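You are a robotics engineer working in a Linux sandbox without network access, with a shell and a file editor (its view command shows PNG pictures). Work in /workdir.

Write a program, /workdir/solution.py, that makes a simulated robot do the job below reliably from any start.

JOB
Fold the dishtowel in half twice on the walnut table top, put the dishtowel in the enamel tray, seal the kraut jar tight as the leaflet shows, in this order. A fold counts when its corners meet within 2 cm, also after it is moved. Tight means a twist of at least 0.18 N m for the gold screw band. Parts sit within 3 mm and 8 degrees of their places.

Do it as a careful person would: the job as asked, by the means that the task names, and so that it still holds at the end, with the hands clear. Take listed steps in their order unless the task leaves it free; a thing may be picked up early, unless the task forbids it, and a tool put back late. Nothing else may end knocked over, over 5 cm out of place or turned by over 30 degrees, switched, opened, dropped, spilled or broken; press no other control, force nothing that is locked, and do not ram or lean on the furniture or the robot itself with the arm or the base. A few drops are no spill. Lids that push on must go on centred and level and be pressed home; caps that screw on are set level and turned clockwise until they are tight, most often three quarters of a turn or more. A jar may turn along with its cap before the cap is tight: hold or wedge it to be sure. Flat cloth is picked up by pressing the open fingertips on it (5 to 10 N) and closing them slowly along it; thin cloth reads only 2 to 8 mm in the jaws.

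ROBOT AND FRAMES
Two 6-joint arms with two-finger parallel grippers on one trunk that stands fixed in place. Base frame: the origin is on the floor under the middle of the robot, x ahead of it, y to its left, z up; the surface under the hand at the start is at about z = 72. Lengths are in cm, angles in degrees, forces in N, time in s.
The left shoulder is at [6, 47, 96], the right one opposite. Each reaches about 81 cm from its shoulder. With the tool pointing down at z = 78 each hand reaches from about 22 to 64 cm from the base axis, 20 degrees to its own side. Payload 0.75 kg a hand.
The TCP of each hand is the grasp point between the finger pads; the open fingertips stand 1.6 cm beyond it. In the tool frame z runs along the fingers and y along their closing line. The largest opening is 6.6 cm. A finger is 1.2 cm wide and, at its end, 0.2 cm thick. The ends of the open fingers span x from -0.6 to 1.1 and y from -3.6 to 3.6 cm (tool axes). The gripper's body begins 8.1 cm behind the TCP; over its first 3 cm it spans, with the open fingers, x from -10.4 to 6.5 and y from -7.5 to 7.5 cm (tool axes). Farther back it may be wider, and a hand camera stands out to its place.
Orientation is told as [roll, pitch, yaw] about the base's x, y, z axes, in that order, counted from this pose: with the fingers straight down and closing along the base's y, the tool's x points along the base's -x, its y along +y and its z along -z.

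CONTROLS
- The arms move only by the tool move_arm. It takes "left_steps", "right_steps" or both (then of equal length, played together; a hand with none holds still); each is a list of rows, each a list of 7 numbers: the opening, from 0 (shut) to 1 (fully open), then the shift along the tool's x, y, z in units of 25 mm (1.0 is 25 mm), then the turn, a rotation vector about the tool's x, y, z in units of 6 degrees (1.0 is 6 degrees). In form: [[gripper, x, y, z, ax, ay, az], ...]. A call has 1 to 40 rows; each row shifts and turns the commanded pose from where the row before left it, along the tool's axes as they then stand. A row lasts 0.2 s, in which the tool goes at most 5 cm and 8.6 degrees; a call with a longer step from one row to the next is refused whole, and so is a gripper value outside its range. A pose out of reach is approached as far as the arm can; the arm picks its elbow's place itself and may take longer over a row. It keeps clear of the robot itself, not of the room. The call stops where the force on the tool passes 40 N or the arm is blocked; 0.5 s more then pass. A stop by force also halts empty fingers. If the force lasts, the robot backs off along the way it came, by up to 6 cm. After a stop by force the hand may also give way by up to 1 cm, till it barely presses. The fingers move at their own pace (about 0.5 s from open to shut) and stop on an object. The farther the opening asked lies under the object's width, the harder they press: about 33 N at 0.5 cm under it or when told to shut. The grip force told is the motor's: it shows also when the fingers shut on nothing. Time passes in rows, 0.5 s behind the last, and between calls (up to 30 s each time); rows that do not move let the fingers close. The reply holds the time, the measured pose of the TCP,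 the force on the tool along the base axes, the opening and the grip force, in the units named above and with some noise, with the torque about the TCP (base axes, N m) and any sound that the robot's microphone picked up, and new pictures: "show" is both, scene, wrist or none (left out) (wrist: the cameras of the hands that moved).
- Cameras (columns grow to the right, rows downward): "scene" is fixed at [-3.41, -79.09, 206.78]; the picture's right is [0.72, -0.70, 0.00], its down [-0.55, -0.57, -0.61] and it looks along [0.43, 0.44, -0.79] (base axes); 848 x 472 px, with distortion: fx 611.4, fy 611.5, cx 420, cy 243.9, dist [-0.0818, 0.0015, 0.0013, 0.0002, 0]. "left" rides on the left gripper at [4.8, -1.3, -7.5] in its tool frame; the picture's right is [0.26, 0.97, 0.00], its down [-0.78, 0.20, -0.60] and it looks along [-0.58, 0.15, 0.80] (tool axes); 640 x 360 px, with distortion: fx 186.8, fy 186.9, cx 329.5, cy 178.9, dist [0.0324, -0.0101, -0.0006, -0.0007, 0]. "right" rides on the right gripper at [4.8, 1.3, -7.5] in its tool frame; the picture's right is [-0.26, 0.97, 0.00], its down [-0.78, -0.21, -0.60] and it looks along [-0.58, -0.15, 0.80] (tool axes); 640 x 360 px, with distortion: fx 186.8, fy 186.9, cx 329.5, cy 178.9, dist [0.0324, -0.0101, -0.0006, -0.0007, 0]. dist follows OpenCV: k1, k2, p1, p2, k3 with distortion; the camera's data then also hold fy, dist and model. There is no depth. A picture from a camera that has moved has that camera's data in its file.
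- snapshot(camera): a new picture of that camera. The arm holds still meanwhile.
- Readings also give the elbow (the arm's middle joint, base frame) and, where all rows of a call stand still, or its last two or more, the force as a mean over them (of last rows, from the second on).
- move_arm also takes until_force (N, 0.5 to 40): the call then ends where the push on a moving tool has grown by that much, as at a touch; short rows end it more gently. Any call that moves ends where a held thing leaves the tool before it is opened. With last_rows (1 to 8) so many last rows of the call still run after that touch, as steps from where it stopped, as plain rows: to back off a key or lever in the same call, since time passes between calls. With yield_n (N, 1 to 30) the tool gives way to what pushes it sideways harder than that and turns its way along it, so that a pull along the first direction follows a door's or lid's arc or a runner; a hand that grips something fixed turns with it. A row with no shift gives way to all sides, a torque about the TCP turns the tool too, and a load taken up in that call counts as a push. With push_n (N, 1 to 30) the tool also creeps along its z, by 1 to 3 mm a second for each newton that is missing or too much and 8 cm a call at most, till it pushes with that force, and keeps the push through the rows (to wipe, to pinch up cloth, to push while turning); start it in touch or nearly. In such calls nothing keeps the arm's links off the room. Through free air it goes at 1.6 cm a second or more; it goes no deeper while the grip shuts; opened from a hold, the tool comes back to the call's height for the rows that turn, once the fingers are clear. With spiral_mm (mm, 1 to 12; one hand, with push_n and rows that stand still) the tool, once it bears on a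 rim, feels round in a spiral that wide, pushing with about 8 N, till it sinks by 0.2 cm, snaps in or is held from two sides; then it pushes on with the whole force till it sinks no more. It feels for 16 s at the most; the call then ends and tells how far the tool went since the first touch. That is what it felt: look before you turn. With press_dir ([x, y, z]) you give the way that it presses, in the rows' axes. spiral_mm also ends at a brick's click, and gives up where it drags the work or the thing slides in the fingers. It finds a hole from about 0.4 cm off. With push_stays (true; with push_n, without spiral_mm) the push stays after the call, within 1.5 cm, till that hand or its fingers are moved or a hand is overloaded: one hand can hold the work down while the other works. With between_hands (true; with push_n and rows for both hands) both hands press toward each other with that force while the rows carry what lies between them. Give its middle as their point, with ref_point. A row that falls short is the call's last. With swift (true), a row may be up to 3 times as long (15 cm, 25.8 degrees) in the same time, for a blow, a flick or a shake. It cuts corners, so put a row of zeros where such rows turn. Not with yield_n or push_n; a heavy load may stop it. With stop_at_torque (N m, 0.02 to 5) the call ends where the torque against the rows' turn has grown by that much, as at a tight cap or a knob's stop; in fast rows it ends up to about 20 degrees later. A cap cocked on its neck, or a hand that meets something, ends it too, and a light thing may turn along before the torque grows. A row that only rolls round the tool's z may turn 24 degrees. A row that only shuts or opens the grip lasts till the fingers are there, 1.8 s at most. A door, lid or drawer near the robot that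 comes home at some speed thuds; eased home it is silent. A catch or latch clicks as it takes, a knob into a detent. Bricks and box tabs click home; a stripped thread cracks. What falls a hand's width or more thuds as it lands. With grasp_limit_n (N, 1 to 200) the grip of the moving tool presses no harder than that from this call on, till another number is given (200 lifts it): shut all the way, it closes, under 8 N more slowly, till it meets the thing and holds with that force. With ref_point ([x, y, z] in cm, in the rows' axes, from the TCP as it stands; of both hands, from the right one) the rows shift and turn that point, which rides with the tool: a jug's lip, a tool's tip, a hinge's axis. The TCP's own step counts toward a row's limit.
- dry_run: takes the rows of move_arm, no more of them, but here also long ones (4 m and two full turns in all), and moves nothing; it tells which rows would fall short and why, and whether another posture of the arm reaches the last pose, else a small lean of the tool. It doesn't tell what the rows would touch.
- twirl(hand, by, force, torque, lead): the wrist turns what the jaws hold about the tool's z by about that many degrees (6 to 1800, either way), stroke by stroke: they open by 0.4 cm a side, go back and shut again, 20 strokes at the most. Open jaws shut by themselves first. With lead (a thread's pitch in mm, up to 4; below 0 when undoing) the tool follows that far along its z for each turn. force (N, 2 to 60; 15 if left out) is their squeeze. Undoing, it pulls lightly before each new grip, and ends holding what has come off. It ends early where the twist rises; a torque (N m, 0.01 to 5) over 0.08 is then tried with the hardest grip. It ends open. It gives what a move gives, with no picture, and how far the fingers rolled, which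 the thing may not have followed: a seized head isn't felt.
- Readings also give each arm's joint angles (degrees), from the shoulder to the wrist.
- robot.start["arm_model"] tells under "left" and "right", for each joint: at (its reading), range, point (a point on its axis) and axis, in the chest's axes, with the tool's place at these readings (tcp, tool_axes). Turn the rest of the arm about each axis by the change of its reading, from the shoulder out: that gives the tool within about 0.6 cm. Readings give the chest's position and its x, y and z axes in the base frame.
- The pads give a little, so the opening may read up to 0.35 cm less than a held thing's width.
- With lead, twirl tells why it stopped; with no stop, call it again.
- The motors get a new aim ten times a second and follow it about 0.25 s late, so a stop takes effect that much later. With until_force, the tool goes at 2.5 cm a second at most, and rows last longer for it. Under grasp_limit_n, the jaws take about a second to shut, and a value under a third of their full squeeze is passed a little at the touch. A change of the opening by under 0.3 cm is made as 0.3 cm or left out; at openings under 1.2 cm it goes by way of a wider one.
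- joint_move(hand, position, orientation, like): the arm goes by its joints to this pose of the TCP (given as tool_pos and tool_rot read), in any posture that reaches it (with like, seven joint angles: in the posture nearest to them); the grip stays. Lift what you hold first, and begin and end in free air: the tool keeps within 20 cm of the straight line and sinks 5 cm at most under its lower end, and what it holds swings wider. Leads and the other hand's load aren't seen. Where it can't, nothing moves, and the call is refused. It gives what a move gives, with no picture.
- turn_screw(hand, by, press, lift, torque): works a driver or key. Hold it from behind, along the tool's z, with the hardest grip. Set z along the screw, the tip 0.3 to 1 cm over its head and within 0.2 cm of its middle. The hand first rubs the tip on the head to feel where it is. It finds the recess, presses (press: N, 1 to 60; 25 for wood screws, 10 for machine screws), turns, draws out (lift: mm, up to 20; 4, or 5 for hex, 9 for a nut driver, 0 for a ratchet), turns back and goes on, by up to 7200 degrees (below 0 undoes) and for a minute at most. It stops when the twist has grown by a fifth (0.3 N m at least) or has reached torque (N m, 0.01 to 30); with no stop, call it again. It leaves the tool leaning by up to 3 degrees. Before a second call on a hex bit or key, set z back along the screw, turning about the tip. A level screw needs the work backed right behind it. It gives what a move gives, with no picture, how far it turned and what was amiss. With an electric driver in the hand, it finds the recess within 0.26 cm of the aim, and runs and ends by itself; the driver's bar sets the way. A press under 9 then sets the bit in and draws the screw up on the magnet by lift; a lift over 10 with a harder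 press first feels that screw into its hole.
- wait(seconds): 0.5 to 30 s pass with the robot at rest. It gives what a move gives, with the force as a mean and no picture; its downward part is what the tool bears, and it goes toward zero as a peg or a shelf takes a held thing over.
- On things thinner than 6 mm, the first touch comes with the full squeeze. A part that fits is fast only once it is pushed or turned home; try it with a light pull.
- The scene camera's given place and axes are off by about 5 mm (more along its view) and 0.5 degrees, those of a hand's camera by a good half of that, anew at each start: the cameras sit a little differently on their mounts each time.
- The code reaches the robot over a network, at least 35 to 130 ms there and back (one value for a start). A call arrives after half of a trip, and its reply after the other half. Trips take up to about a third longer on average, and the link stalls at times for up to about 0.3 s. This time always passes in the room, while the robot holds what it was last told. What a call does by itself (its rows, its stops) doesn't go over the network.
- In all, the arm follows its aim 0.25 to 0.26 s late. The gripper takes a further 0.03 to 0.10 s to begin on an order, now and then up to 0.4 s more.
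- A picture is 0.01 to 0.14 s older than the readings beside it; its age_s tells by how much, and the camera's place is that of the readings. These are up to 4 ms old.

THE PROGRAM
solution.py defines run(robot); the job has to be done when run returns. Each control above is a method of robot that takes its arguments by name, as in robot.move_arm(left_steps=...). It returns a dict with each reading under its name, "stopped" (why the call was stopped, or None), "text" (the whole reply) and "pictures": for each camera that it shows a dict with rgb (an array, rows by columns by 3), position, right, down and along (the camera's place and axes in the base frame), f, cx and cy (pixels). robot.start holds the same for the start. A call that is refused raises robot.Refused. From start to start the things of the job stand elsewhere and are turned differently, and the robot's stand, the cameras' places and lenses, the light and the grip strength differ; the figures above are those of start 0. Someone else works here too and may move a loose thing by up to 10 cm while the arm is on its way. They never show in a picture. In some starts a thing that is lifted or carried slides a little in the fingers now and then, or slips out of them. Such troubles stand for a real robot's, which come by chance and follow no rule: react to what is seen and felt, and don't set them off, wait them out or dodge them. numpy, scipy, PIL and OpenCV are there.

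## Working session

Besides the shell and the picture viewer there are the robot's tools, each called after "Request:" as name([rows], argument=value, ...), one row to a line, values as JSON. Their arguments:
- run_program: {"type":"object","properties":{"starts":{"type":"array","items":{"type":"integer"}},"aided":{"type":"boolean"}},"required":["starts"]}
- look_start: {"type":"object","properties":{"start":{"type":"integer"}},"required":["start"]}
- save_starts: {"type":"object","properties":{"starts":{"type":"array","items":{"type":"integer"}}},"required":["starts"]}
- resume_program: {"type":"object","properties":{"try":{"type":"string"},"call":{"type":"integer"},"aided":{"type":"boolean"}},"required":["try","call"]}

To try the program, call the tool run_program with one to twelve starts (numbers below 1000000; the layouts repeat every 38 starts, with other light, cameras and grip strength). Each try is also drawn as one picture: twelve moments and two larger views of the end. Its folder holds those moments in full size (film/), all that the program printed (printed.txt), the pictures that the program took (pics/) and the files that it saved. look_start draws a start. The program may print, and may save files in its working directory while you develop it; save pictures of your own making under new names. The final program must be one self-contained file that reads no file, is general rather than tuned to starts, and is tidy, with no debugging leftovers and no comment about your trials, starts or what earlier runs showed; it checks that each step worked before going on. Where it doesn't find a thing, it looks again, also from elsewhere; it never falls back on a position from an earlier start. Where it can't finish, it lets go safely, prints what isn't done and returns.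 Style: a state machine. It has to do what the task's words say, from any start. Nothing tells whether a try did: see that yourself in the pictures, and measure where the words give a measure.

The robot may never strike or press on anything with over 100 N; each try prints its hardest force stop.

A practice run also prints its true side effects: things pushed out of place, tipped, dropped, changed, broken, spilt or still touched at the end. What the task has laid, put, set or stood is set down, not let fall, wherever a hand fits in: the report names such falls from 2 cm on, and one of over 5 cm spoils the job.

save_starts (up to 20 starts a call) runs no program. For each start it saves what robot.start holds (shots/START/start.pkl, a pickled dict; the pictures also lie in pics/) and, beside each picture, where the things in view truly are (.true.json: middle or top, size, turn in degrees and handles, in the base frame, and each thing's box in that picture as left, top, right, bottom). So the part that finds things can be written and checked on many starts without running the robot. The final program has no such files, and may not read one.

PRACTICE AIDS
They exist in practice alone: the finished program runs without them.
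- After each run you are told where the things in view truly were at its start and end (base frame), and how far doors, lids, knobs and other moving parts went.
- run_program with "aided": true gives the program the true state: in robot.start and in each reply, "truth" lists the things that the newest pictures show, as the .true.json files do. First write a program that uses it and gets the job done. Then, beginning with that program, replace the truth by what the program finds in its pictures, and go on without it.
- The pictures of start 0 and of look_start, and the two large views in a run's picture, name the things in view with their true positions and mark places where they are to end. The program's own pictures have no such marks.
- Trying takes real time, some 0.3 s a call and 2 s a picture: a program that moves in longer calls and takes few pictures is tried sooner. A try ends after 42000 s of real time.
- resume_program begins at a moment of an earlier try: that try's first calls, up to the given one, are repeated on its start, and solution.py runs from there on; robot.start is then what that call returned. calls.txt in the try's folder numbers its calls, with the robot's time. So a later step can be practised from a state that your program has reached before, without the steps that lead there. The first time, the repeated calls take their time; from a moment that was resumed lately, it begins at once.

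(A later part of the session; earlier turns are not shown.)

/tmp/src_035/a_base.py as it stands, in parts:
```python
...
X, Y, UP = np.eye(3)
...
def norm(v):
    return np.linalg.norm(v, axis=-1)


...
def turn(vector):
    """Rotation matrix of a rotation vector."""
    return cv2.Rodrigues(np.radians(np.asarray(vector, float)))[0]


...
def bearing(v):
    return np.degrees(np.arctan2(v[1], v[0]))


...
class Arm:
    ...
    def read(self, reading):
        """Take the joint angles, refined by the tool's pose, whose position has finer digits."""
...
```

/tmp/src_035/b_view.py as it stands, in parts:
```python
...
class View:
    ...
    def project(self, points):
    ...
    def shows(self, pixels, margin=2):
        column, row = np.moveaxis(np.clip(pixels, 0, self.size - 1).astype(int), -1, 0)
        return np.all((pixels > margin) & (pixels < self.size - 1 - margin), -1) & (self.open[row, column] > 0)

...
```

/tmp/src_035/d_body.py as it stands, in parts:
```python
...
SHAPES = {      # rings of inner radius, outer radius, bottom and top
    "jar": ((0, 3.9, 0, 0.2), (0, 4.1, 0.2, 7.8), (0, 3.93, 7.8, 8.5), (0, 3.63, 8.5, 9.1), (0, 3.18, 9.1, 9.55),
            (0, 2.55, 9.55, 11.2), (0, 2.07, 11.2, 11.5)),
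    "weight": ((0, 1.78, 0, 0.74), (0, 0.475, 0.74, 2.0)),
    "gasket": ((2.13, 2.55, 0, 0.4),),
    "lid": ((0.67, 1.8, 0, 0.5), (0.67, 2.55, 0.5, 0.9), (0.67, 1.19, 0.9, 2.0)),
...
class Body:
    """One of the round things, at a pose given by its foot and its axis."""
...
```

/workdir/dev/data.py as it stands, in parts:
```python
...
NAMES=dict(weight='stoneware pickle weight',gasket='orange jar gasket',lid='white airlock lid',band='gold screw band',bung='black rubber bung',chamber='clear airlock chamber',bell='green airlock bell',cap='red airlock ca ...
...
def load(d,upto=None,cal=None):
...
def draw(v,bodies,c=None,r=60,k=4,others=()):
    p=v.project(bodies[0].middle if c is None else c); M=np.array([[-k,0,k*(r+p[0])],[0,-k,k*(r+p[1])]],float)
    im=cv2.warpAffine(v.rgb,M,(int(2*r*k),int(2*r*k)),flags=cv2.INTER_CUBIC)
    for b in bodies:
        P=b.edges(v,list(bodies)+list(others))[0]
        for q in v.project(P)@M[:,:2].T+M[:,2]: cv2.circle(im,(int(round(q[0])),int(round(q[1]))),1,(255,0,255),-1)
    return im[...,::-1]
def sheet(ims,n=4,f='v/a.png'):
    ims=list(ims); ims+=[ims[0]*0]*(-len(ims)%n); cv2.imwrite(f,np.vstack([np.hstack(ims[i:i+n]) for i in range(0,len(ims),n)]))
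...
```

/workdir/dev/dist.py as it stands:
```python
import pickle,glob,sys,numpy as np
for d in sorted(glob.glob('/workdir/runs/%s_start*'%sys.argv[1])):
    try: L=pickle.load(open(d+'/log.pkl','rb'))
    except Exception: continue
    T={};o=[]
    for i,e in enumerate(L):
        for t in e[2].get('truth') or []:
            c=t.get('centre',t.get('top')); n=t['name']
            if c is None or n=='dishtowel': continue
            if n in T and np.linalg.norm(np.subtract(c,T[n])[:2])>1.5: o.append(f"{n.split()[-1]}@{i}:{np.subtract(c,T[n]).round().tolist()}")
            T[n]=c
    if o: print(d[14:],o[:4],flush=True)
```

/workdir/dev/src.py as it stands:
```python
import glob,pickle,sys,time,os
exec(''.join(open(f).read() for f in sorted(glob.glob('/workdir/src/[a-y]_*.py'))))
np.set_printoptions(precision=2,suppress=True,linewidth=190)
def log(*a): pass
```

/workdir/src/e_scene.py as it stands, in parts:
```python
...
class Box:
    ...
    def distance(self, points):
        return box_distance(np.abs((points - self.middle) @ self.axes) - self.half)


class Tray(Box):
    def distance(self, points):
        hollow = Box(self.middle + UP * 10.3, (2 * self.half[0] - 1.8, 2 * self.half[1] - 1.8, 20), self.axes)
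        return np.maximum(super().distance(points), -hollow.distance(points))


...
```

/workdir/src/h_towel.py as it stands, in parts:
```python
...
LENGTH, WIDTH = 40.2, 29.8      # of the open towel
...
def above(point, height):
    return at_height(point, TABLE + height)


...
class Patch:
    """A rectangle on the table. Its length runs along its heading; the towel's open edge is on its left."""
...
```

Request:
run_program(starts=[11,12,13,15,17,21,26,29,31,33,37,39], aided=true)

```text
start 11: the program ran to its end; ended at 523 s after 206 calls; force stops 0; side effects: none; picture: runs/036_start11/film.png
truly, at the start (base frame, cm): dishtowel middle [40.9, -5.1, 72.1], its own corners [[25.7, 15.8, 72.1], [25.7, -24.4, 72.1], [55.5, -25.4, 72.1], [55.4, 14.9, 72.1]], 100% lying open; walnut table top top [54.0, -3.0, 72.0], turned -90.0 degrees; enamel tray top [53.4, -42.0, 72.4], turned -64.0 degrees; kraut jar middle [50.2, 23.0, 77.7], turned -82.0 degrees; stoneware pickle weight middle [34.5, 34.6, 73.0], turned -134.0 degrees; orange jar gasket middle [59.2, 39.2, 74.4], turned -124.0 degrees; white airlock lid middle [30.5, 24.7, 73.0], turned 24.0 degrees; black rubber bung middle [32.7, 16.5, 72.9], turned 171.0 degrees; clear airlock chamber middle [44.3, 17.7, 73.6], turned 1.0 degrees; green airlock bell middle [60.6, 24.2, 73.5], turned -45.0 degrees; gold screw band middle [36.4, 43.7, 72.9], turned 162.0 degrees; red airlock cap middle [37.3, 21.2, 72.8], turned 2.0 degrees; kraut jar leaflet middle [74.2, -0.6, 85.3], turned -94.0 degrees; airlock parts board middle [54.3, 42.5, 73.5], turned -124.0 degrees
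truly, at the end (base frame, cm): dishtowel middle [50.9, -43.9, 72.8], its own corners [[40.5, -36.7, 72.6], [40.8, -38.3, 72.9], [41.1, -38.1, 73.0], [41.2, -37.6, 72.5]], 27% lying open; walnut table top top [54.0, -3.0, 72.0], turned -90.0 degrees; enamel tray top [53.4, -42.0, 72.4], turned -64.0 degrees; kraut jar middle [35.5, 7.5, 77.7], turned -83.0 degrees; stoneware pickle weight middle [35.5, 7.6, 82.2], turned -148.0 degrees; orange jar gasket middle [39.7, 14.1, 72.2], turned 70.0 degrees; white airlock lid middle [30.5, 24.7, 73.0], turned 24.0 degrees; black rubber bung middle [28.2, 20.1, 72.9], turned -154.0 degrees; clear airlock chamber middle [44.3, 17.7, 73.6], turned 1.0 degrees; green airlock bell middle [60.6, 24.2, 73.5], turned -45.0 degrees; gold screw band middle [36.4, 43.7, 72.9], turned 162.0 degrees; red airlock cap middle [37.3, 21.2, 72.8], turned 2.0 degrees; airlock parts board middle [54.1, 42.5, 73.5], turned -124.0 degrees; kraut jar leaflet middle [74.2, -0.6, 85.3], turned -94.0 degrees; enamel tray middle [53.4, -42.0, 73.2], turned -64.0 degrees
fetch: a move was cut short: stopped in row 17 (left hand): the held thing left the tool; the commanded pose is now the measured one
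fetch: the gasket is not in the fingers
fetch: the gasket is not in the fingers
fetch: the gasket is not in the fingers
fetch: the gasket is not in the fingers
fetch: the gasket is not in the fingers
Not done: seal the jar

start 12: the program ran to its end; ended at 478 s after 192 calls; force stops 0; side effects: none; picture: runs/036_start12/film.png
truly, at the start (base frame, cm): dishtowel middle [40.9, 4.9, 72.1], its own corners [[25.7, 25.8, 72.1], [25.7, -14.4, 72.1], [55.5, -15.4, 72.1], [55.4, 24.9, 72.1]], 100% lying open; walnut table top top [54.0, 7.0, 72.0], turned -90.0 degrees; enamel tray top [45.3, -34.2, 72.4], turned -120.0 degrees; kraut jar middle [48.6, 31.0, 77.7], turned -4.0 degrees; stoneware pickle weight middle [30.5, 57.3, 73.0], turned 89.0 degrees; orange jar gasket middle [52.1, 44.0, 74.4], turned -97.0 degrees; white airlock lid middle [37.9, 32.3, 73.0], turned -7.0 degrees; black rubber bung middle [60.6, 49.9, 72.9], turned 85.0 degrees; clear airlock chamber middle [45.2, 57.0, 74.5], turned -122.0 degrees; green airlock bell middle [29.3, 32.3, 73.5], turned -46.0 degrees; gold screw band middle [29.5, 41.3, 72.9], turned 29.0 degrees; red airlock cap middle [26.6, 49.4, 72.8], turned -20.0 degrees; airlock parts board middle [46.1, 44.8, 73.5], turned -97.0 degrees; kraut jar leaflet middle [67.4, 15.8, 85.3], turned -91.0 degrees; enamel tray middle [45.3, -34.2, 73.2], turned -120.0 degrees
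truly, at the end (base frame, cm): dishtowel middle [45.4, -34.0, 72.8], its own corners [[33.3, -30.6, 72.6], [34.0, -31.7, 72.9], [34.1, -31.8, 73.1], [34.3, -31.3, 72.5]], 28% lying open; walnut table top top [54.0, 7.0, 72.0], turned -90.0 degrees; enamel tray top [45.3, -34.2, 72.4], turned -120.0 degrees; kraut jar middle [38.7, 18.1, 77.7], turned -4.0 degrees; stoneware pickle weight middle [38.7, 18.2, 82.2], turned 43.0 degrees; orange jar gasket middle [48.5, 36.1, 72.2], turned -102.0 degrees; white airlock lid middle [37.9, 32.3, 73.0], turned -7.0 degrees; black rubber bung middle [60.6, 49.9, 72.9], turned 85.0 degrees; clear airlock chamber middle [45.2, 57.0, 74.5], turned -122.0 degrees; green airlock bell middle [29.3, 32.3, 73.5], turned -46.0 degrees; gold screw band middle [29.5, 41.3, 72.9], turned 29.0 degrees; red airlock cap middle [26.6, 49.4, 72.8], turned -20.0 degrees; airlock parts board middle [46.1, 44.8, 73.5], turned -97.0 degrees; kraut jar leaflet middle [67.4, 15.8, 85.3], turned -91.0 degrees; enamel tray middle [45.3, -34.2, 73.2], turned -120.0 degrees
fetch: a move was cut short: stopped in row 6 (left hand): the held thing left the tool; the commanded pose is now the measured one
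fetch: the gasket is not in the fingers
fetch: the gasket is not in the fingers
fetch: the gasket is not in the fingers
fetch: the gasket is not in the fingers
fetch: the gasket is not in the fingers
Not done: seal the jar

start 13: the program did not end by itself; ended at 84 s after 23 calls; force stops 0; side effects: none; picture: runs/036_start13/film.png
truly, at the start (base frame, cm): dishtowel middle [41.0, -5.1, 72.1], its own corners [[25.7, 15.8, 72.1], [25.8, -24.4, 72.1], [55.5, -25.4, 72.1], [55.4, 14.9, 72.1]], 100% lying open; walnut table top top [54.0, -3.0, 72.0], turned -90.0 degrees; kraut jar middle [50.3, 21.0, 77.7], turned -96.0 degrees; stoneware pickle weight middle [53.9, 29.7, 73.0], turned -98.0 degrees; orange jar gasket middle [62.3, 44.4, 74.4], turned -69.0 degrees; white airlock lid middle [38.5, 21.5, 73.0], turned -90.0 degrees; black rubber bung middle [42.5, 16.4, 72.9], turned 11.0 degrees; clear airlock chamber middle [36.3, 45.3, 74.5], turned -61.0 degrees; green airlock bell middle [23.6, 38.3, 73.5], turned -63.0 degrees; gold screw band middle [28.8, 21.1, 72.9], turned -162.0 degrees; red airlock cap middle [37.4, 34.6, 72.8], turned -117.0 degrees; airlock parts board middle [56.7, 42.3, 73.5], turned -69.0 degrees
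truly, at the end (base frame, cm): dishtowel middle [41.0, -5.1, 72.1], its own corners [[25.7, 15.8, 72.1], [25.8, -24.4, 72.1], [55.5, -25.4, 72.1], [55.4, 14.9, 72.1]], 100% lying open; walnut table top top [54.0, -3.0, 72.0], turned -90.0 degrees; enamel tray top [46.4, -44.2, 72.4], turned -101.0 degrees; kraut jar middle [50.3, 21.0, 77.7], turned -96.0 degrees; stoneware pickle weight middle [53.9, 29.7, 73.0], turned -98.0 degrees; orange jar gasket middle [62.3, 44.4, 74.4], turned -69.0 degrees; white airlock lid middle [38.5, 21.5, 73.0], turned -90.0 degrees; black rubber bung middle [42.5, 16.4, 72.9], turned 11.0 degrees; clear airlock chamber middle [36.3, 45.3, 74.5], turned -61.0 degrees; green airlock bell middle [23.6, 38.3, 73.5], turned -63.0 degrees; gold screw band middle [28.8, 21.1, 72.9], turned -162.0 degrees; red airlock cap middle [37.4, 34.6, 72.8], turned -117.0 degrees; kraut jar leaflet middle [77.3, 7.0, 85.3], turned -89.0 degrees; enamel tray middle [46.4, -44.2, 73.2], turned -101.0 degrees; airlock parts board middle [56.7, 42.3, 73.5], turned -69.0 degrees

start 15: the program ran to its end; ended at 964 s after 478 calls; force stops 2, the hardest at 40 N; side effects: none; picture: runs/036_start15/film.png
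truly, at the start (base frame, cm): dishtowel middle [50.9, -10.1, 72.1], its own corners [[35.7, 10.8, 72.1], [35.7, -29.4, 72.1], [65.5, -30.4, 72.1], [65.4, 9.9, 72.1]], 100% lying open; walnut table top top [64.0, -8.0, 72.0], turned -90.0 degrees; kraut jar middle [58.4, 14.9, 77.7], turned -96.0 degrees; stoneware pickle weight middle [68.4, 18.2, 73.0], turned -1.0 degrees; orange jar gasket middle [65.5, 30.7, 74.4], turned -113.0 degrees; white airlock lid middle [47.4, 13.7, 73.0], turned -90.0 degrees; black rubber bung middle [42.7, 19.4, 72.9], turned -32.0 degrees; clear airlock chamber middle [44.6, 40.5, 74.5], turned -42.0 degrees; green airlock bell middle [42.4, 41.9, 73.5], turned -42.0 degrees; gold screw band middle [33.1, 17.5, 72.9], turned -79.0 degrees; red airlock cap middle [40.1, 28.9, 72.8], turned -58.0 degrees
truly, at the end (base frame, cm): dishtowel middle [47.9, -45.4, 72.8], its own corners [[39.8, -36.0, 72.7], [39.7, -36.9, 72.9], [39.6, -37.1, 73.0], [40.3, -37.0, 72.5]], 27% lying open; walnut table top top [64.0, -8.0, 72.0], turned -90.0 degrees; enamel tray top [50.7, -44.6, 72.4], turned -82.0 degrees; kraut jar middle [35.3, 4.9, 77.7], turned -109.0 degrees; white airlock lid middle [35.3, 5.0, 84.1], turned -113.0 degrees; black rubber bung middle [35.2, 4.9, 85.0], turned -37.0 degrees; clear airlock chamber middle [35.2, 5.0, 86.8], turned -133.0 degrees; gold screw band middle [35.3, 4.9, 83.3], turned -167.0 degrees; red airlock cap middle [35.2, 5.0, 89.5], turned -75.0 degrees; enamel tray middle [50.7, -44.6, 73.2], turned -82.0 degrees; airlock parts board middle [59.9, 33.1, 73.5], turned -113.0 degrees
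insert: the weight does not go in
insert: the chamber does not go in
The job is done.

start 17: the program ran to its end; ended at 769 s after 406 calls; force stops 2, the hardest at 42 N; side effects: none; picture: runs/036_start17/film.png
truly, at the start (base frame, cm): dishtowel middle [47.6, 0.1, 72.1], its own corners [[33.0, 21.4, 72.1], [31.9, -18.8, 72.1], [61.5, -20.6, 72.1], [62.6, 19.6, 72.1]], 100% lying open; walnut table top top [59.0, 2.0, 72.0], turned -90.0 degrees; kraut jar middle [56.8, 26.5, 77.7], turned 164.0 degrees; stoneware pickle weight middle [45.2, 33.6, 73.0], turned -15.0 degrees; orange jar gasket middle [50.7, 47.9, 74.4], turned -68.0 degrees; white airlock lid middle [46.0, 24.5, 73.0], turned -70.0 degrees; black rubber bung middle [61.2, 36.4, 72.9], turned -123.0 degrees; clear airlock chamber middle [37.8, 33.8, 74.5], turned 128.0 degrees; green airlock bell middle [30.9, 39.5, 73.5], turned -57.0 degrees; gold screw band middle [35.5, 25.0, 72.9], turned -84.0 degrees; red airlock cap middle [26.8, 31.9, 72.8], turned -23.0 degrees; airlock parts board middle [45.1, 45.7, 73.5], turned -68.0 degrees; kraut jar leaflet middle [75.6, 3.5, 85.3], turned -94.0 degrees
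truly, at the end (base frame, cm): dishtowel middle [48.1, -41.8, 73.0], its own corners [[39.1, -32.0, 72.5], [39.2, -35.4, 72.8], [39.4, -35.5, 73.0], [39.4, -33.7, 72.5]], 26% lying open; walnut table top top [59.0, 2.0, 72.0], turned -90.0 degrees; enamel tray top [49.0, -39.8, 72.4], turned -72.0 degrees; kraut jar middle [39.5, 11.2, 77.7], turned 142.0 degrees; white airlock lid middle [39.5, 11.3, 84.1], turned -112.0 degrees; clear airlock chamber middle [39.5, 11.3, 86.8], turned -66.0 degrees; gold screw band middle [39.5, 11.2, 83.3], turned 157.0 degrees; red airlock cap middle [39.5, 11.3, 89.5], turned -24.0 degrees; enamel tray middle [49.0, -39.8, 73.2], turned -72.0 degrees; airlock parts board middle [45.1, 45.7, 73.5], turned -68.0 degrees
screw: the fingers have slid off the band
The job is done.

start 21: the program ran to its end; ended at 896 s after 494 calls; force stops 2, the hardest at 46 N; side effects: none; picture: runs/036_start21/film.png
truly, at the start (base frame, cm): dishtowel middle [37.2, -4.7, 72.1], its own corners [[23.6, 17.3, 72.1], [20.6, -22.8, 72.1], [50.2, -26.0, 72.1], [53.1, 14.1, 72.1]], 100% lying open; walnut table top top [54.0, -3.0, 72.0], turned -90.0 degrees; enamel tray top [47.7, -37.8, 72.4], turned -94.0 degrees; kraut jar middle [57.1, 20.3, 77.7], turned -82.0 degrees; stoneware pickle weight middle [47.7, 18.0, 73.0], turned -147.0 degrees; orange jar gasket middle [52.0, 34.2, 74.4], turned -95.0 degrees; white airlock lid middle [35.3, 22.9, 73.0], turned -87.0 degrees; black rubber bung middle [25.8, 34.5, 72.9], turned -35.0 degrees; clear airlock chamber middle [34.9, 45.3, 74.5], turned -16.0 degrees; green airlock bell middle [72.9, 36.2, 73.5], turned -4.0 degrees; gold screw band middle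 [26.1, 21.6, 72.9], turned 172.0 degrees; red airlock cap middle [36.3, 49.2, 72.8], turned -134.0 degrees; airlock parts board middle [46.0, 34.8, 73.5], turned -95.0 degrees; kraut jar leaflet middle [75.1, 6.8, 85.3], turned -87.0 degrees
truly, at the end (base frame, cm): dishtowel middle [47.4, -46.4, 73.8], its own corners [[40.2, -30.6, 72.5], [37.5, -48.6, 72.9], [42.8, -44.2, 72.5], [40.1, -34.2, 72.5]], 33% lying open; walnut table top top [54.0, -3.0, 72.0], turned -90.0 degrees; enamel tray top [47.7, -37.8, 72.4], turned -94.0 degrees; kraut jar middle [35.2, 8.6, 77.7], turned -111.0 degrees; white airlock lid middle [35.1, 8.6, 84.1], turned -119.0 degrees; black rubber bung middle [35.1, 8.6, 85.0], turned -52.0 degrees; clear airlock chamber middle [35.1, 8.6, 86.8], turned -66.0 degrees; gold screw band middle [35.2, 8.6, 83.3], turned 85.0 degrees; red airlock cap middle [35.1, 8.6, 89.5], turned 178.0 degrees; airlock parts board middle [46.0, 34.8, 73.5], turned -95.0 degrees; enamel tray middle [47.7, -37.8, 73.2], turned -94.0 degrees
take_end: the strip's end is not in the fingers
take_end_again: the strip's end is not in the fingers
take_end_again: the strip's end is not in the fingers
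take_end_again: the strip's end is not in the fingers
take_end_again: the strip's end is not in the fingers
take_end_again: the strip's end is not in the fingers
The job is done.

start 26: the program ran to its end; ended at 828 s after 429 calls; force stops 2, the hardest at 42 N; side effects: none; picture: runs/036_start26/film.png
truly, at the start (base frame, cm): dishtowel middle [45.9, -10.1, 72.1], its own corners [[30.7, 10.8, 72.1], [30.7, -29.4, 72.1], [60.5, -30.4, 72.1], [60.4, 9.9, 72.1]], 100% lying open; walnut table top top [59.0, -8.0, 72.0], turned -90.0 degrees; enamel tray top [52.9, -45.5, 72.4], turned -88.0 degrees; kraut jar middle [52.3, 22.2, 77.7], turned 81.0 degrees; stoneware pickle weight middle [41.1, 21.8, 73.0], turned 91.0 degrees; orange jar gasket middle [56.6, 33.6, 74.4], turned -89.0 degrees; white airlock lid middle [29.7, 14.9, 73.0], turned 95.0 degrees; black rubber bung middle [35.2, 11.5, 72.9], turned 61.0 degrees; clear airlock chamber middle [52.8, 11.8, 74.5], turned -92.0 degrees; green airlock bell middle [28.1, 23.3, 73.5], turned 164.0 degrees; gold screw band middle [32.0, 38.4, 72.9], turned -152.0 degrees; red airlock cap middle [45.4, 45.8, 72.8], turned 69.0 degrees; airlock parts board middle [50.6, 33.6, 73.5], turned -89.0 degrees
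truly, at the end (base frame, cm): dishtowel middle [50.1, -47.5, 73.0], its own corners [[43.0, -37.5, 72.6], [42.8, -38.5, 72.9], [43.0, -38.5, 73.0], [43.3, -38.8, 72.5]], 25% lying open; walnut table top top [59.0, -8.0, 72.0], turned -90.0 degrees; enamel tray top [52.9, -45.5, 72.4], turned -88.0 degrees; kraut jar middle [30.8, 3.0, 77.7], turned 68.0 degrees; white airlock lid middle [30.8, 3.0, 84.1], turned 169.0 degrees; clear airlock chamber middle [30.8, 3.0, 86.8], turned 164.0 degrees; gold screw band middle [30.8, 3.0, 83.3], turned 90.0 degrees; red airlock cap middle [30.8, 3.0, 89.5], turned 18.0 degrees; airlock parts board middle [50.6, 33.6, 73.5], turned -89.0 degrees; enamel tray middle [52.9, -45.5, 73.2], turned -88.0 degrees
screw: the fingers have slid off the band
screw: the fingers have slid off the band
The job is done.

start 29: the program ran to its end; ended at 855 s after 426 calls; force stops 2, the hardest at 44 N; side effects: none; picture: runs/036_start29/film.png
truly, at the start (base frame, cm): dishtowel middle [40.9, 4.9, 72.1], its own corners [[25.7, 25.8, 72.1], [25.7, -14.4, 72.1], [55.5, -15.4, 72.1], [55.4, 24.9, 72.1]], 100% lying open; walnut table top top [54.0, 7.0, 72.0], turned -90.0 degrees; kraut jar middle [56.9, 34.5, 77.7], turned 20.0 degrees; stoneware pickle weight middle [63.4, 44.2, 73.0], turned 110.0 degrees; orange jar gasket middle [48.1, 48.1, 74.4], turned -91.0 degrees; white airlock lid middle [39.0, 30.7, 73.0], turned 98.0 degrees; black rubber bung middle [42.0, 22.1, 73.1], turned -69.0 degrees; clear airlock chamber middle [34.3, 18.1, 73.7], turned -156.0 degrees; green airlock bell middle [63.5, 53.3, 73.5], turned -157.0 degrees; gold screw band middle [27.0, 51.9, 72.9], turned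 -2.0 degrees; red airlock cap middle [56.0, 47.1, 72.8], turned -118.0 degrees; airlock parts board middle [42.1, 48.2, 73.5], turned -91.0 degrees; enamel tray middle [51.0, -31.3, 73.2], turned -100.0 degrees; kraut jar leaflet middle [75.4, 7.9, 85.3], turned -93.0 degrees
truly, at the end (base frame, cm): dishtowel middle [51.5, -31.6, 72.8], its own corners [[39.0, -31.8, 72.7], [39.7, -32.4, 72.9], [40.0, -32.6, 73.0], [40.2, -32.2, 72.5]], 27% lying open; walnut table top top [54.0, 7.0, 72.0], turned -90.0 degrees; enamel tray top [51.0, -31.3, 72.4], turned -100.0 degrees; kraut jar middle [41.1, 16.4, 77.7], turned -3.0 degrees; white airlock lid middle [41.1, 16.4, 84.1], turned 62.0 degrees; clear airlock chamber middle [41.1, 16.4, 86.8], turned 117.0 degrees; gold screw band middle [41.1, 16.4, 83.3], turned -131.0 degrees; red airlock cap middle [41.1, 16.4, 89.5], turned -146.0 degrees; enamel tray middle [51.0, -31.3, 73.2], turned -100.0 degrees; airlock parts board middle [42.1, 48.2, 73.5], turned -91.0 degrees
The job is done.

start 31: the program ran to its end; ended at 260 s after 93 calls; force stops 0; side effects: none; picture: runs/036_start31/film.png
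truly, at the start (base frame, cm): dishtowel middle [46.9, -4.8, 72.1], its own corners [[31.3, 15.9, 72.1], [32.0, -24.3, 72.1], [61.7, -24.8, 72.1], [58.8, 12.5, 76.3]], 100% lying open; walnut table top top [54.0, -3.0, 72.0], turned -90.0 degrees; enamel tray top [49.8, -41.6, 72.4], turned -109.0 degrees; kraut jar middle [49.2, 20.0, 77.7], turned 87.0 degrees; stoneware pickle weight middle [42.2, 32.9, 73.0], turned 162.0 degrees; orange jar gasket middle [62.5, 43.9, 74.4], turned -74.0 degrees; white airlock lid middle [37.5, 20.1, 73.0], turned 149.0 degrees; black rubber bung middle [55.7, 46.1, 73.9], turned 24.0 degrees; clear airlock chamber middle [29.0, 42.9, 74.5], turned -123.0 degrees; green airlock bell middle [58.7, 13.5, 73.5], turned 43.0 degrees; gold screw band middle [28.0, 27.0, 72.9], turned 46.0 degrees; red airlock cap middle [26.7, 40.4, 72.8], turned 17.0 degrees
truly, at the end (base frame, cm): dishtowel middle [50.7, 25.3, 75.1], its own corners [[39.2, 17.0, 72.1], [50.3, 7.7, 72.1], [66.5, 22.7, 72.2], [39.4, 44.6, 72.1]], 53% lying open; walnut table top top [54.0, -3.0, 72.0], turned -90.0 degrees; kraut jar middle [49.2, 20.0, 77.7], turned 87.0 degrees; stoneware pickle weight middle [42.2, 32.9, 73.0], turned 162.0 degrees; orange jar gasket middle [62.5, 43.9, 74.4], turned -74.0 degrees; white airlock lid middle [37.8, 20.6, 73.0], turned 158.0 degrees; black rubber bung middle [55.7, 46.1, 73.9], turned 24.0 degrees; clear airlock chamber middle [29.0, 42.9, 74.5], turned -123.0 degrees; green airlock bell middle [38.5, 40.9, 73.0], turned 68.0 degrees; gold screw band middle [28.0, 27.0, 72.9], turned 46.0 degrees; red airlock cap middle [26.7, 40.4, 72.8], turned 17.0 degrees; airlock parts board middle [56.8, 42.3, 73.5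], turned -74.0 degrees; kraut jar leaflet middle [75.3, 11.8, 85.3], turned -96.0 degrees
fold_once: the towel is not where it was
find_towel: the towel is not to be seen lying open
find_towel: the towel is not to be seen lying open
find_towel: the towel is not to be seen lying open
find_towel: the towel is not to be seen lying open
find_towel: the towel is not to be seen lying open
a move was cut short: right hand out of reach, approached as far as the arm can

start 33: the program ran to its end; ended at 944 s after 515 calls; force stops 8, the hardest at 55 N; side effects: none; picture: runs/036_start33/film.png
truly, at the start (base frame, cm): dishtowel middle [49.9, -0.8, 72.1], its own corners [[35.3, 20.5, 72.1], [34.2, -19.7, 72.1], [63.7, -21.6, 72.1], [65.0, 18.7, 72.1]], 100% lying open; walnut table top top [59.0, 2.0, 72.0], turned -90.0 degrees; enamel tray top [59.0, -36.5, 72.4], turned -113.0 degrees; kraut jar middle [55.0, 26.0, 77.7], turned -90.0 degrees; stoneware pickle weight middle [64.6, 31.3, 73.0], turned -39.0 degrees; orange jar gasket middle [58.9, 46.0, 74.4], turned -91.0 degrees; white airlock lid middle [25.4, 29.9, 73.0], turned 60.0 degrees; black rubber bung middle [65.3, 39.3, 72.9], turned 103.0 degrees; clear airlock chamber middle [54.5, 35.3, 74.5], turned 10.0 degrees; green airlock bell middle [40.5, 40.7, 73.5], turned 116.0 degrees; gold screw band middle [65.3, 21.7, 72.9], turned -86.0 degrees; red airlock cap middle [43.6, 25.1, 72.8], turned 80.0 degrees; airlock parts board middle [52.9, 46.1, 73.5], turned -91.0 degrees
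truly, at the end (base frame, cm): dishtowel middle [47.7, -46.6, 74.3], its own corners [[38.3, -32.7, 72.1], [40.5, -47.8, 72.1], [39.3, -49.3, 72.5], [38.9, -35.8, 72.1]], 30% lying open; walnut table top top [59.0, 2.0, 72.0], turned -90.0 degrees; enamel tray top [59.0, -36.5, 72.4], turned -113.0 degrees; kraut jar middle [38.8, 12.2, 77.7], turned -106.0 degrees; white airlock lid middle [38.9, 12.2, 84.1], turned 29.0 degrees; clear airlock chamber middle [38.8, 12.2, 86.8], turned -20.0 degrees; gold screw band middle [38.8, 12.2, 83.3], turned 139.0 degrees; red airlock cap middle [38.8, 12.2, 89.5], turned 69.0 degrees; airlock parts board middle [52.8, 46.1, 73.5], turned -91.0 degrees; enamel tray middle [59.0, -36.5, 73.2], turned -113.0 degrees
make_room: there is no way to move the band
make_room: there is no way to move the band
take_end: the strip's end is not in the fingers
take_end_again: the strip's end is not in the fingers
take_end_again: the strip's end is not in the fingers
take_end_again: the strip's end is not in the fingers
take_end_again: the strip's end is not in the fingers
take_end_again: the strip's end is not in the fingers
screw: the fingers have slid off the band
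The job is done.

start 37: the program ran to its end; ended at 503 s after 186 calls; force stops 0; side effects: none; picture: runs/036_start37/film.png
truly, at the start (base frame, cm): dishtowel middle [45.9, 4.9, 72.1], its own corners [[30.7, 25.8, 72.1], [30.7, -14.4, 72.1], [60.5, -15.4, 72.1], [60.4, 24.9, 72.1]], 100% lying open; walnut table top top [59.0, 7.0, 72.0], turned -90.0 degrees; enamel tray top [53.6, -28.9, 72.4], turned -83.0 degrees; kraut jar middle [60.3, 36.1, 77.7], turned 84.0 degrees; stoneware pickle weight middle [70.7, 50.0, 73.0], turned 46.0 degrees; orange jar gasket middle [56.8, 48.2, 74.4], turned -88.0 degrees; white airlock lid middle [48.8, 30.8, 73.0], turned -47.0 degrees; black rubber bung middle [43.0, 24.2, 73.1], turned 83.0 degrees; clear airlock chamber middle [37.6, 45.2, 74.5], turned -66.0 degrees; green airlock bell middle [48.7, 56.6, 73.5], turned -170.0 degrees; gold screw band middle [29.3, 33.4, 72.9], turned 110.0 degrees; red airlock cap middle [37.4, 29.4, 72.8], turned -9.0 degrees; airlock parts board middle [50.8, 47.9, 73.5], turned -88.0 degrees
truly, at the end (base frame, cm): dishtowel middle [50.9, -30.8, 72.9], its own corners [[43.5, -20.5, 72.6], [43.7, -22.0, 72.9], [43.8, -22.0, 73.0], [43.7, -21.7, 72.5]], 26% lying open; walnut table top top [59.0, 7.0, 72.0], turned -90.0 degrees; enamel tray top [53.6, -28.9, 72.4], turned -83.0 degrees; kraut jar middle [42.3, 16.2, 77.7], turned 83.0 degrees; stoneware pickle weight middle [56.0, 35.6, 73.7], turned -11.0 degrees; orange jar gasket middle [56.8, 48.2, 74.4], turned -88.0 degrees; white airlock lid middle [48.8, 30.8, 73.0], turned -47.0 degrees; black rubber bung middle [42.8, 36.5, 72.9], turned 72.0 degrees; clear airlock chamber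 middle [37.6, 45.2, 74.5], turned -66.0 degrees; green airlock bell middle [48.7, 56.6, 73.5], turned -170.0 degrees; gold screw band middle [29.3, 33.4, 72.9], turned 110.0 degrees; red airlock cap middle [37.4, 29.4, 72.8], turned -9.0 degrees; enamel tray middle [53.6, -28.9, 73.2], turned -83.0 degrees; airlock parts board middle [50.8, 47.9, 73.5], turned -88.0 degrees; kraut jar leaflet middle [81.8, 19.8, 85.3], turned -88.0 degrees
fetch: the weight is not to be found
finish: the weight is not on the jar
fetch: the weight is not to be found
finish: the weight is not on the jar
fetch: the weight is not to be found
finish: the weight is not on the jar
Not done: seal the jar

start 39: the program ran to its end; ended at 870 s after 455 calls; force stops 2, the hardest at 44 N; side effects: none; picture: runs/036_start39/film.png
truly, at the start (base frame, cm): dishtowel middle [50.9, -5.1, 72.1], its own corners [[35.7, 15.8, 72.1], [35.7, -24.4, 72.1], [65.5, -25.4, 72.1], [65.4, 14.9, 72.1]], 100% lying open; walnut table top top [64.0, -3.0, 72.0], turned -90.0 degrees; enamel tray top [59.1, -40.7, 72.4], turned -93.0 degrees; kraut jar middle [65.4, 22.3, 77.7], turned 76.0 degrees; stoneware pickle weight middle [49.2, 18.4, 73.0], turned -146.0 degrees; orange jar gasket middle [73.1, 33.7, 74.4], turned -105.0 degrees; white airlock lid middle [41.8, 34.9, 73.0], turned 100.0 degrees; black rubber bung middle [59.5, 29.5, 72.9], turned -139.0 degrees; clear airlock chamber middle [34.9, 13.8, 73.7], turned -112.0 degrees; green airlock bell middle [53.3, 38.0, 73.5], turned -29.0 degrees; gold screw band middle [36.8, 20.1, 72.9], turned -94.0 degrees; red airlock cap middle [34.3, 30.8, 72.8], turned -14.0 degrees
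truly, at the end (base frame, cm): dishtowel middle [55.9, -42.8, 73.1], its own corners [[49.4, -32.7, 72.7], [48.9, -33.4, 72.9], [48.7, -33.5, 73.0], [50.1, -33.5, 72.5]], 25% lying open; walnut table top top [64.0, -3.0, 72.0], turned -90.0 degrees; enamel tray top [59.1, -40.7, 72.4], turned -93.0 degrees; kraut jar middle [35.6, 7.1, 77.7], turned 61.0 degrees; white airlock lid middle [35.6, 7.1, 84.1], turned 59.0 degrees; black rubber bung middle [35.5, 7.1, 85.0], turned -1.0 degrees; clear airlock chamber middle [35.5, 7.1, 86.8], turned -24.0 degrees; gold screw band middle [35.6, 7.1, 83.3], turned 174.0 degrees; red airlock cap middle [35.5, 7.1, 89.5], turned -23.0 degrees; enamel tray middle [59.1, -40.7, 73.2], turned -93.0 degrees; airlock parts board middle [67.3, 35.2, 73.5], turned -105.0 degrees
screw: the fingers have slid off the band
The job is done.
```

```bash
cd /workdir; cat runs/036_start13/log.txt | cut -c1-160; tail -3 runs/036_start13/calls.txt | cut -c1-200; cat runs/036_start13/printed.txt; ls runs/036_start13; echo; cut -c1-170 runs/036_start31/log.txt | head -32
```

```text
[0 t0] STATE cached
[14 t31] STATE parts
[23 t84] jar [50.5 21.  77.6] lean 0 m0.65 err [ 0.15  0.04 -0.05] T0
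[23 t84] weight [54.  29.8 72.9] lean 0 m0.51 err [ 0.08  0.08 -0.1 ] T0
[23 t84] gasket [37.8 34.9 72.3] lean 0 m0.50 err [-24.55  -9.54  -2.07] T0
[23 t84] lid [38.7 21.6 73.1] lean 0 m0.46 err [0.22 0.13 0.11] T0
[23 t84] band [28.9 21.1 72.8] lean 0 m0.96 err [ 0.11 -0.02 -0.1 ] T0
21 79.6 s move_arm
22 81.7 s move_arm
23 84.3 s move_arm
cal.pkl
calls.txt
film
film.png
log.txt
pics
printed.txt
solution.py

[0 t0] STATE cached
[14 t30] STATE parts
[23 t85] jar [49.2 19.9 77.7] lean 0 m0.76 err [-0.02 -0.05 -0.02] T0
[23 t85] weight [42.4 32.9 72.9] lean 0 m0.80 err [ 0.19  0.01 -0.08] T0
[23 t85] gasket [62.8 43.7 74.3] lean 0 m0.90 err [ 0.27 -0.17 -0.09] T0
[23 t85] lid [37.5 20.2 73. ] lean 0 m0.75 err [ 0.02  0.1  -0.  ] T0
[23 t85] band [28.1 27.2 73. ] lean 0 m0.76 err [0.14 0.2  0.08] T0
[23 t85] bung [56.  45.9 73.8] lean 0 m0.73 err [ 0.28 -0.16 -0.1 ] T0
[23 t85] chamber [29.3 43.1 74.5] lean 0 m0.57 err [0.3  0.19 0.04] T0
[23 t85] bell [58.6 13.4 73.4] lean 0 m0.68 err [-0.09 -0.12 -0.07] T0
[23 t85] cap [27.  40.6 72.8] lean 0 m0.86 err [ 0.32  0.18 -0.  ] T0
[23 t85] STATE find_towel
[23 t85] STATE make_room
[23 t85] clearing bell 0.1
[27 t117] low look bell [58.5 13.3 73.4] lean 0 m0.78 err [-0.2  -0.23 -0.11] T0
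[34 t125] at grasp 0.1 [-1.15 -0.08  3.7 ] [-0.1 -0.7 -3.2]
[35 t131] gripped 1.93
[36 t132] load [-1.1   0.02  3.72] [ 0.33  0.   -0.94] merit 0.44 w 1.93 bell [58.4 13.3 75.5] lean 1 m0.44 err [ 0.25 -0.42 -0.23] T25
[37 t139] load [-1.13  0.    3.72] [ 0.34  0.   -0.94] merit 0.46 w 1.92 bell [39.8 41.7 75. ] lean 1 m0.46 err [-0.14  0.27 -0.25] T32
[44 t148] STATE make_room
[44 t148] plan [-2. -2.] [0, 0] [31. -6.] 90 2.5 8
[44 t148] STATE fold_once
[49 t163] TROUBLE fold_once the towel is not where it was
[49 t163] STATE look_for_towel
[57 t180] STATE find_towel
[57 t180] TROUBLE find_towel the towel is not to be seen lying open
[57 t180] STATE look_for_towel
[65 t198] STATE find_towel
[65 t198] TROUBLE find_towel the towel is not to be seen lying open
[65 t198] STATE look_for_towel
[73 t215] STATE find_towel
[73 t215] TROUBLE find_towel the towel is not to be seen lying open
```

```bash
cd /workdir; for s in 11 12; do grep -n "gasket\|gripped\|at grasp\|STOP" runs/036_start$s/log.txt | grep -v "STATE" | sed 's/  */ /g' | cut -d: -f2- | cut -c1-160 | sed -n '2,22p' | grep -v "t[0-9][0-9]\]\|t1[0-9][0-9]\]"; echo; done
```

```text
[86 t261] at grasp 0.08 [ 1.07 0.04 11.8 ] [ 5.9 -3.1 0.3]
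[87 t262] gripped 4.99
[104 t297] at grasp 0.04 [0.02 0.01 2.57] [-1.1 1.3 -0.2]
[105 t299] gripped 0.86
[137 t356] inspected gasket [58.9 39.4 74.2] lean 0 m1.16 err [-0.26 0.16 -0.19] T0
[138 t359] low look gasket [58.9 39.4 74.1] lean 0 m1.19 err [-0.25 0.2 -0.27] T0
[143 t365] at grasp 0.06 [ 0.03 -0.04 1.69] [ 3.9 -1.3 -2.9]
[144 t367] gripped 4.99
[145 t368] load [0.04 0.11 1.69] [ 0.01 -0. -1. ] merit 1.06 w 4.99 gasket [58.9 39.5 76.1] lean 1 m1.06 err [-0.22 0.26 -0.26] T0
[146 t373] STOP stopped in row 17 (left hand): the held thing left the tool; the commanded pose is now the measured one
[154 t392] inspected gasket [39.2 14.9 72.3] lean 0 m1.23 err [-19.85 -24.34 -4.1 ] T0
[155 t400] low look gasket [39.1 14.9 72.2] lean 0 m1.25 err [-19.98 -24.33 -4.22] T0
[158 t403] at grasp 0.05 [-0.51 0. 1.76] [-1.1 0.8 -0.3]
[159 t407] gripped 0.0
[162 t411] TROUBLE fetch the gasket is not in the fingers
[164 t418] inspected gasket [39.3 14.9 72.3] lean 0 m1.23 err [-0.07 0.04 0.09] T180
[165 t426] low look gasket [39.2 14.9 72.2] lean 0 m1.25 err [-0.19 0.04 -0.04] T180
[167 t429] at grasp 0.07 [-0.54 -0.01 1.8 ] [-0.6 1.2 -1. ]

[76 t252] at grasp 0.06 [ 0.02 0.07 11.78] [-4. 1.1 -1.4]
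[77 t253] gripped 4.97
[96 t290] at grasp 0.07 [-0.05 0.02 2.57] [-5.5 -1.5 7.4]
[97 t291] gripped 0.89
[121 t336] inspected gasket [52.3 43.4 74.3] lean 0 m0.94 err [ 0.19 -0.6 -0.09] T0
[122 t340] low look gasket [52.3 43.4 74.3] lean 0 m1.07 err [ 0.2 -0.58 -0.11] T0
[127 t346] at grasp 0.13 [0.09 0.03 1.81] [ 3. 0.1 -0.6]
[128 t348] gripped 4.97
[129 t349] load [0.1 0.03 1.72] [ 0.02 -0. -1. ] merit 0.99 w 4.97 gasket [52.1 43.4 75.9] lean 1 m0.99 err [ 0.23 -0.65 -0.06] T0
[130 t352] STOP stopped in row 6 (left hand): the held thing left the tool; the commanded pose is now the measured one
[138 t370] inspected gasket [48.4 35.4 72.2] lean 0 m1.16 err [ 0.12 -0.62 -0.01] T0
[139 t376] low look gasket [48.4 35.4 72.2] lean 0 m1.21 err [ 0.1 -0.62 -0.01] T0
[142 t379] at grasp 0.06 [-0.02 0.04 1.76] [ 2. -0.4 -0.8]
[143 t383] gripped 2.35
[146 t387] TROUBLE fetch the gasket is not in the fingers
[148 t391] inspected gasket [48.5 35.4 72.2] lean 0 m1.20 err [ 0.08 -0.61 0. ] T0
[149 t397] low look gasket [48.5 35.4 72.2] lean 0 m1.20 err [ 0.07 -0.62 -0. ] T0
[155 t404] at grasp 0.07 [0.06 0.01 1.76] [-4.4 2.3 -0.6]
[156 t407] gripped 2.32
[159 t411] TROUBLE fetch the gasket is not in the fingers
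```

```bash
cd /workdir; dmesg 2>/dev/null | tail -5 | cut -c1-200; free -m | head -2; grep -n "weight\|TROUBLE\|STOP" runs/036_start37/log.txt | sed 's/  */ /g' | cut -d: -f2- | cut -c1-160 | head -20; python3 dev/dist.py 036
```

```text
               total        used        free      shared  buff/cache   available
Mem:            3984         373        3519          13         328        3611
[23 t84] weight [71.5 49.2 72.9] lean 0 m0.53 err [ 0.82 -0.8 -0.1 ] T0
[109 t307] inspected weight [71.6 49.3 73.1] lean 0 m0.56 err [ 0.88 -0.69 0.11] T0
[110 t315] low look weight [71.5 49. 73.1] lean 0 m0.44 err [ 0.8 -1.01 0.11] T0
[118 t325] load [-1.41 0.01 2.31] [ 0.7 -0. -0.71] merit 0.27 w 0.87 weight [71.6 49. 74.7] lean 0 m0.27 err [ 0.9 -0.82 0.1 ] T1
[119 t330] load [-1.41 0.05 2.3 ] [ 0.71 -0. -0.71] merit 0.26 w 0.87 weight [57.2 35.3 75.2] lean 90 m0.26 err [ 0.83 -0.57 -0.07] T90
[144 t395] TROUBLE fetch the weight is not to be found
[148 t403] examined [0.35 0.13 0.08] weight [43.2 15.7 82.3] lean 1 m0.07 err [-12.82 -19.87 8.65] T91 [13.7 19.4] z-0.3 T91
[148 t403] TROUBLE finish the weight is not on the jar
[162 t444] TROUBLE fetch the weight is not to be found
[166 t452] examined [0.38 0.13 0.08] weight [43.2 15.7 82.4] lean 1 m0.05 err [-12.8 -19.85 8.66] T91 [13.7 19.4] z-0.3 T91
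[166 t452] TROUBLE finish the weight is not on the jar
[180 t492] TROUBLE fetch the weight is not to be found
[184 t500] examined [0.31 0.14 0.09] weight [43.2 15.7 82.4] lean 1 m-0.00 err [-12.85 -19.86 8.67] T91 [13.7 19.4] z-0.3 T91
[184 t500] TROUBLE finish the weight is not on the jar
036_start11 ['bung@34:[-5.0, 4.0, -0.0]', 'jar@89:[-15.0, -16.0, -0.0]', 'weight@107:[1.0, -27.0, 11.0]', 'gasket@159:[-20.0, -24.0, -4.0]']
036_start12 ['jar@79:[-10.0, -13.0, 0.0]', 'weight@99:[8.0, -39.0, 11.0]', 'gasket@130:[-4.0, -8.0, -4.0]']
036_start15 ['jar@77:[-23.0, -10.0, 0.0]', 'weight@99:[-20.0, 7.0, 0.0]', 'weight@115:[-13.0, -20.0, 11.0]', 'gasket@178:[-30.0, -26.0, 9.0]']
036_start17 ['jar@78:[-17.0, -16.0, -0.0]', 'weight@95:[-5.0, -23.0, 12.0]', 'gasket@124:[-11.0, -37.0, 9.0]', 'lid@154:[-6.0, -14.0, 11.0]']
036_start21 ['weight@34:[6.0, 26.0, -1.0]', 'jar@164:[-23.0, -12.0, 0.0]', 'weight@182:[-18.0, -35.0, 11.0]', 'gasket@212:[-17.0, -25.0, 9.0]']
036_start26 ['bung@32:[0.0, 17.0, -0.0]', 'jar@93:[-22.0, -20.0, 0.0]', 'weight@113:[-10.0, -19.0, 11.0]', 'gasket@142:[-26.0, -31.0, 9.0]']
036_start29 ['chamber@33:[13.0, 19.0, 1.0]', 'bung@48:[1.0, 18.0, -0.0]', 'jar@106:[-16.0, -18.0, 0.0]', 'weight@125:[-13.0, -15.0, -1.0]']
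036_start31 ['bell@37:[-18.0, 28.0, -0.0]', 'bell@42:[-2.0, -1.0, -1.0]']
036_start33 ['jar@146:[-16.0, -14.0, -0.0]', 'weight@167:[-19.0, 3.0, -0.0]', 'weight@185:[-7.0, -22.0, 11.0]', 'gasket@213:[-20.0, -34.0, 8.0]']
036_start37 ['bung@37:[-0.0, 12.0, -0.0]', 'jar@98:[-18.0, -20.0, 0.0]', 'weight@119:[-14.0, -14.0, 1.0]']
036_start39 ['chamber@36:[14.0, 29.0, 0.0]', 'jar@102:[-30.0, -16.0, 1.0]', 'weight@124:[-14.0, -12.0, 12.0]', 'gasket@154:[-37.0, -27.0, 8.0]']
```

```bash
cd /workdir; OMP_NUM_THREADS=1 python3 - <<'E'
import os,pickle,sys,re
exec(open('/workdir/dev/data.py').read())
ims=[]
arms,views,T=load('/workdir/runs/036_start12',140)
for c in (120,121,122,129):
    v=[v for v in views if v.call<=c and v.arm.name=='left'][-1]; ims.append(draw(v,[],np.array([52.1,44,74]),55,3))
del arms,views
arms,views,T=load('/workdir/runs/036_start37',125)
V=[v for v in views if v.arm.name=='left' and v.call>80 and v.shows(v.project(np.array([[56,35.6,73.7]])))[0]]
print([v.call for v in V],T['weight'])
for v in sorted(V,key=lambda v:norm(v.eye-(56,35.6,73.7)))[:4]: ims.append(draw(v,[],np.array([56,35.6,73.7]),55,3))
sheet(ims,4)
E
```

```text
[87, 88, 103, 119] {'name': 'stoneware pickle weight', 'centre': [56.9, 35.4, 73.8], 'size': [3.6, 3.6, 2.0], 'yaw': -11.0, 'tilt': 91, 'foot_top_z': [71.3, 76.3]}
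```

View /workdir/v/a.png

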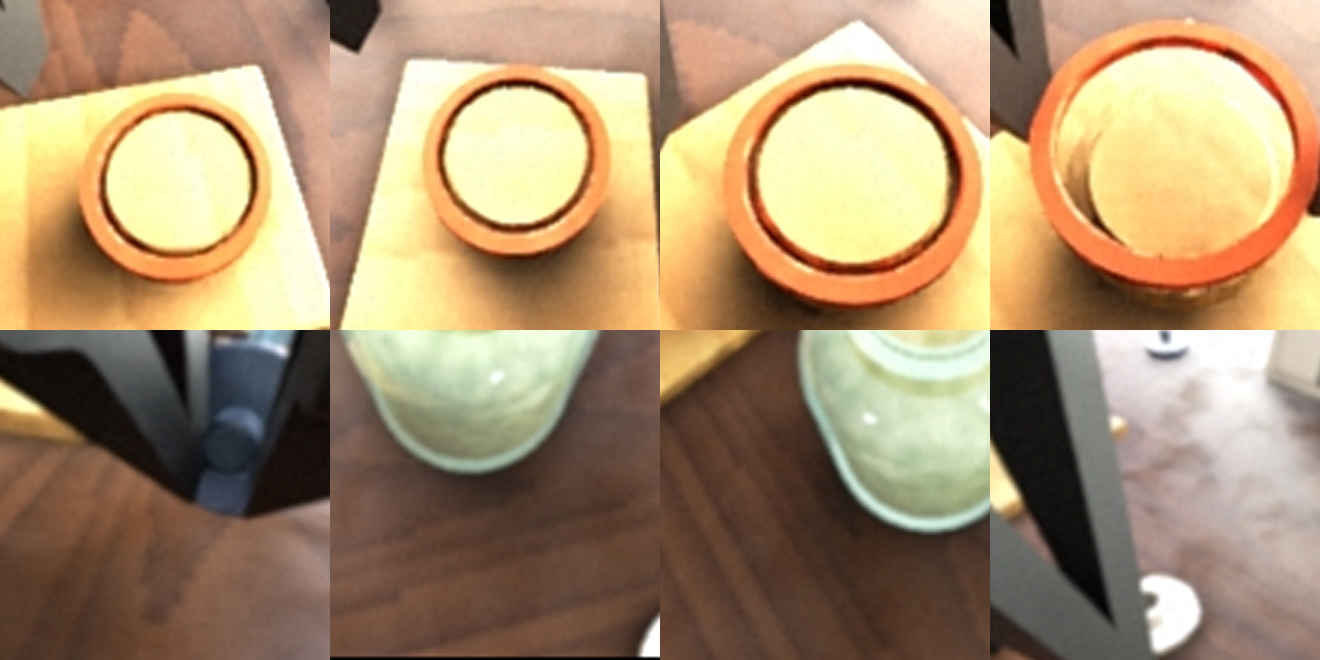

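```bash
cd /workdir; OMP_NUM_THREADS=1 python3 - <<'E'
import os,pickle,sys,re,json,glob
exec(open('/workdir/dev/data.py').read())
for s in range(38):
    T={}
    for f in glob.glob(f'/workdir/shots/{s}/pics/*.true.json'):
        j=json.load(open(f)); 
        for t in (j if isinstance(j,list) else j.get('things',j.get('truth',[]))): T[t['name']]=t
    t=T['dishtowel']; C=np.array(t['own_corners']); p=Patch(C.mean(0),bearing(C[0]-C[1]+C[3]-C[2]),LENGTH,WIDTH); area=Box(above(p.middle,0),(LENGTH,WIDTH,10),turn(UP*p.heading))
    near=[(k,round(float(area.distance(np.array(T[n]['centre'])))-Body(k,np.zeros(3)).radius,1),T[n]['tilt']) for k,n in NAMES.items() if k in SHAPES and n in T]
    near=[x for x in near if x[1]<1.2]
    if near or t['top_z']>72.6: print(s,t['top_z'],C[:,2].tolist(),near)
arms,views,T=load('/workdir/runs/036_start31',40); ims=[]
for c in (24,25,26,27,36,37):
    v=[v for v in views if v.call<=c and v.arm.name=='left'][-1]; ims.append(draw(v,[],np.array([58.7,13.5,74]) if c<37 else np.array([39.8,41.7,76]),70,2.5))
sheet(ims,3)
E
```

```text
1 72.2 [72.1, 72.1, 72.1, 72.1] [('chamber', np.float64(-0.8), 91)]
4 72.2 [72.1, 72.1, 72.1, 72.1] [('jar', np.float64(1.1), 0)]
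8 72.2 [72.1, 72.1, 72.1, 72.1] [('weight', np.float64(1.1), 0)]
9 72.2 [72.1, 72.1, 72.1, 72.1] [('bung', np.float64(-3.4), 1)]
11 72.2 [72.1, 72.1, 72.1, 72.1] [('bung', np.float64(0.1), 65), ('chamber', np.float64(0.8), 90)]
13 72.2 [72.1, 72.1, 72.1, 72.1] [('bung', np.float64(-0.0), 0)]
15 72.2 [72.1, 72.1, 72.1, 72.1] [('lid', np.float64(0.8), 0), ('jar', np.float64(0.5), 0)]
19 72.2 [72.1, 72.1, 72.1, 72.1] [('chamber', np.float64(0.2), 0)]
22 72.2 [72.1, 72.1, 72.1, 72.1] [('bung', np.float64(-3.3), 1)]
26 72.2 [72.1, 72.1, 72.1, 72.1] [('bung', np.float64(0.1), 0), ('chamber', np.float64(-0.1), 0)]
27 72.2 [72.1, 72.1, 72.1, 72.1] [('chamber', np.float64(0.4), 0)]
29 72.2 [72.1, 72.1, 72.1, 72.1] [('bung', np.float64(-4.3), 1), ('chamber', np.float64(-4.9), 90)]
30 72.2 [72.1, 72.1, 72.1, 72.1] [('chamber', np.float64(0.1), 0), ('jar', np.float64(1.0), 0)]
31 76.3 [72.1, 72.1, 72.1, 76.3] [('bell', np.float64(-2.2), 0), ('jar', np.float64(0.8), 0)]
32 72.2 [72.1, 72.1, 72.1, 72.1] [('bung', np.float64(-2.3), 0)]
33 72.4 [72.1, 72.1, 72.1, 72.1] [('band', np.float64(-0.3), 0)]
37 72.2 [72.1, 72.1, 72.1, 72.1] [('bung', np.float64(-2.2), 0)]
```

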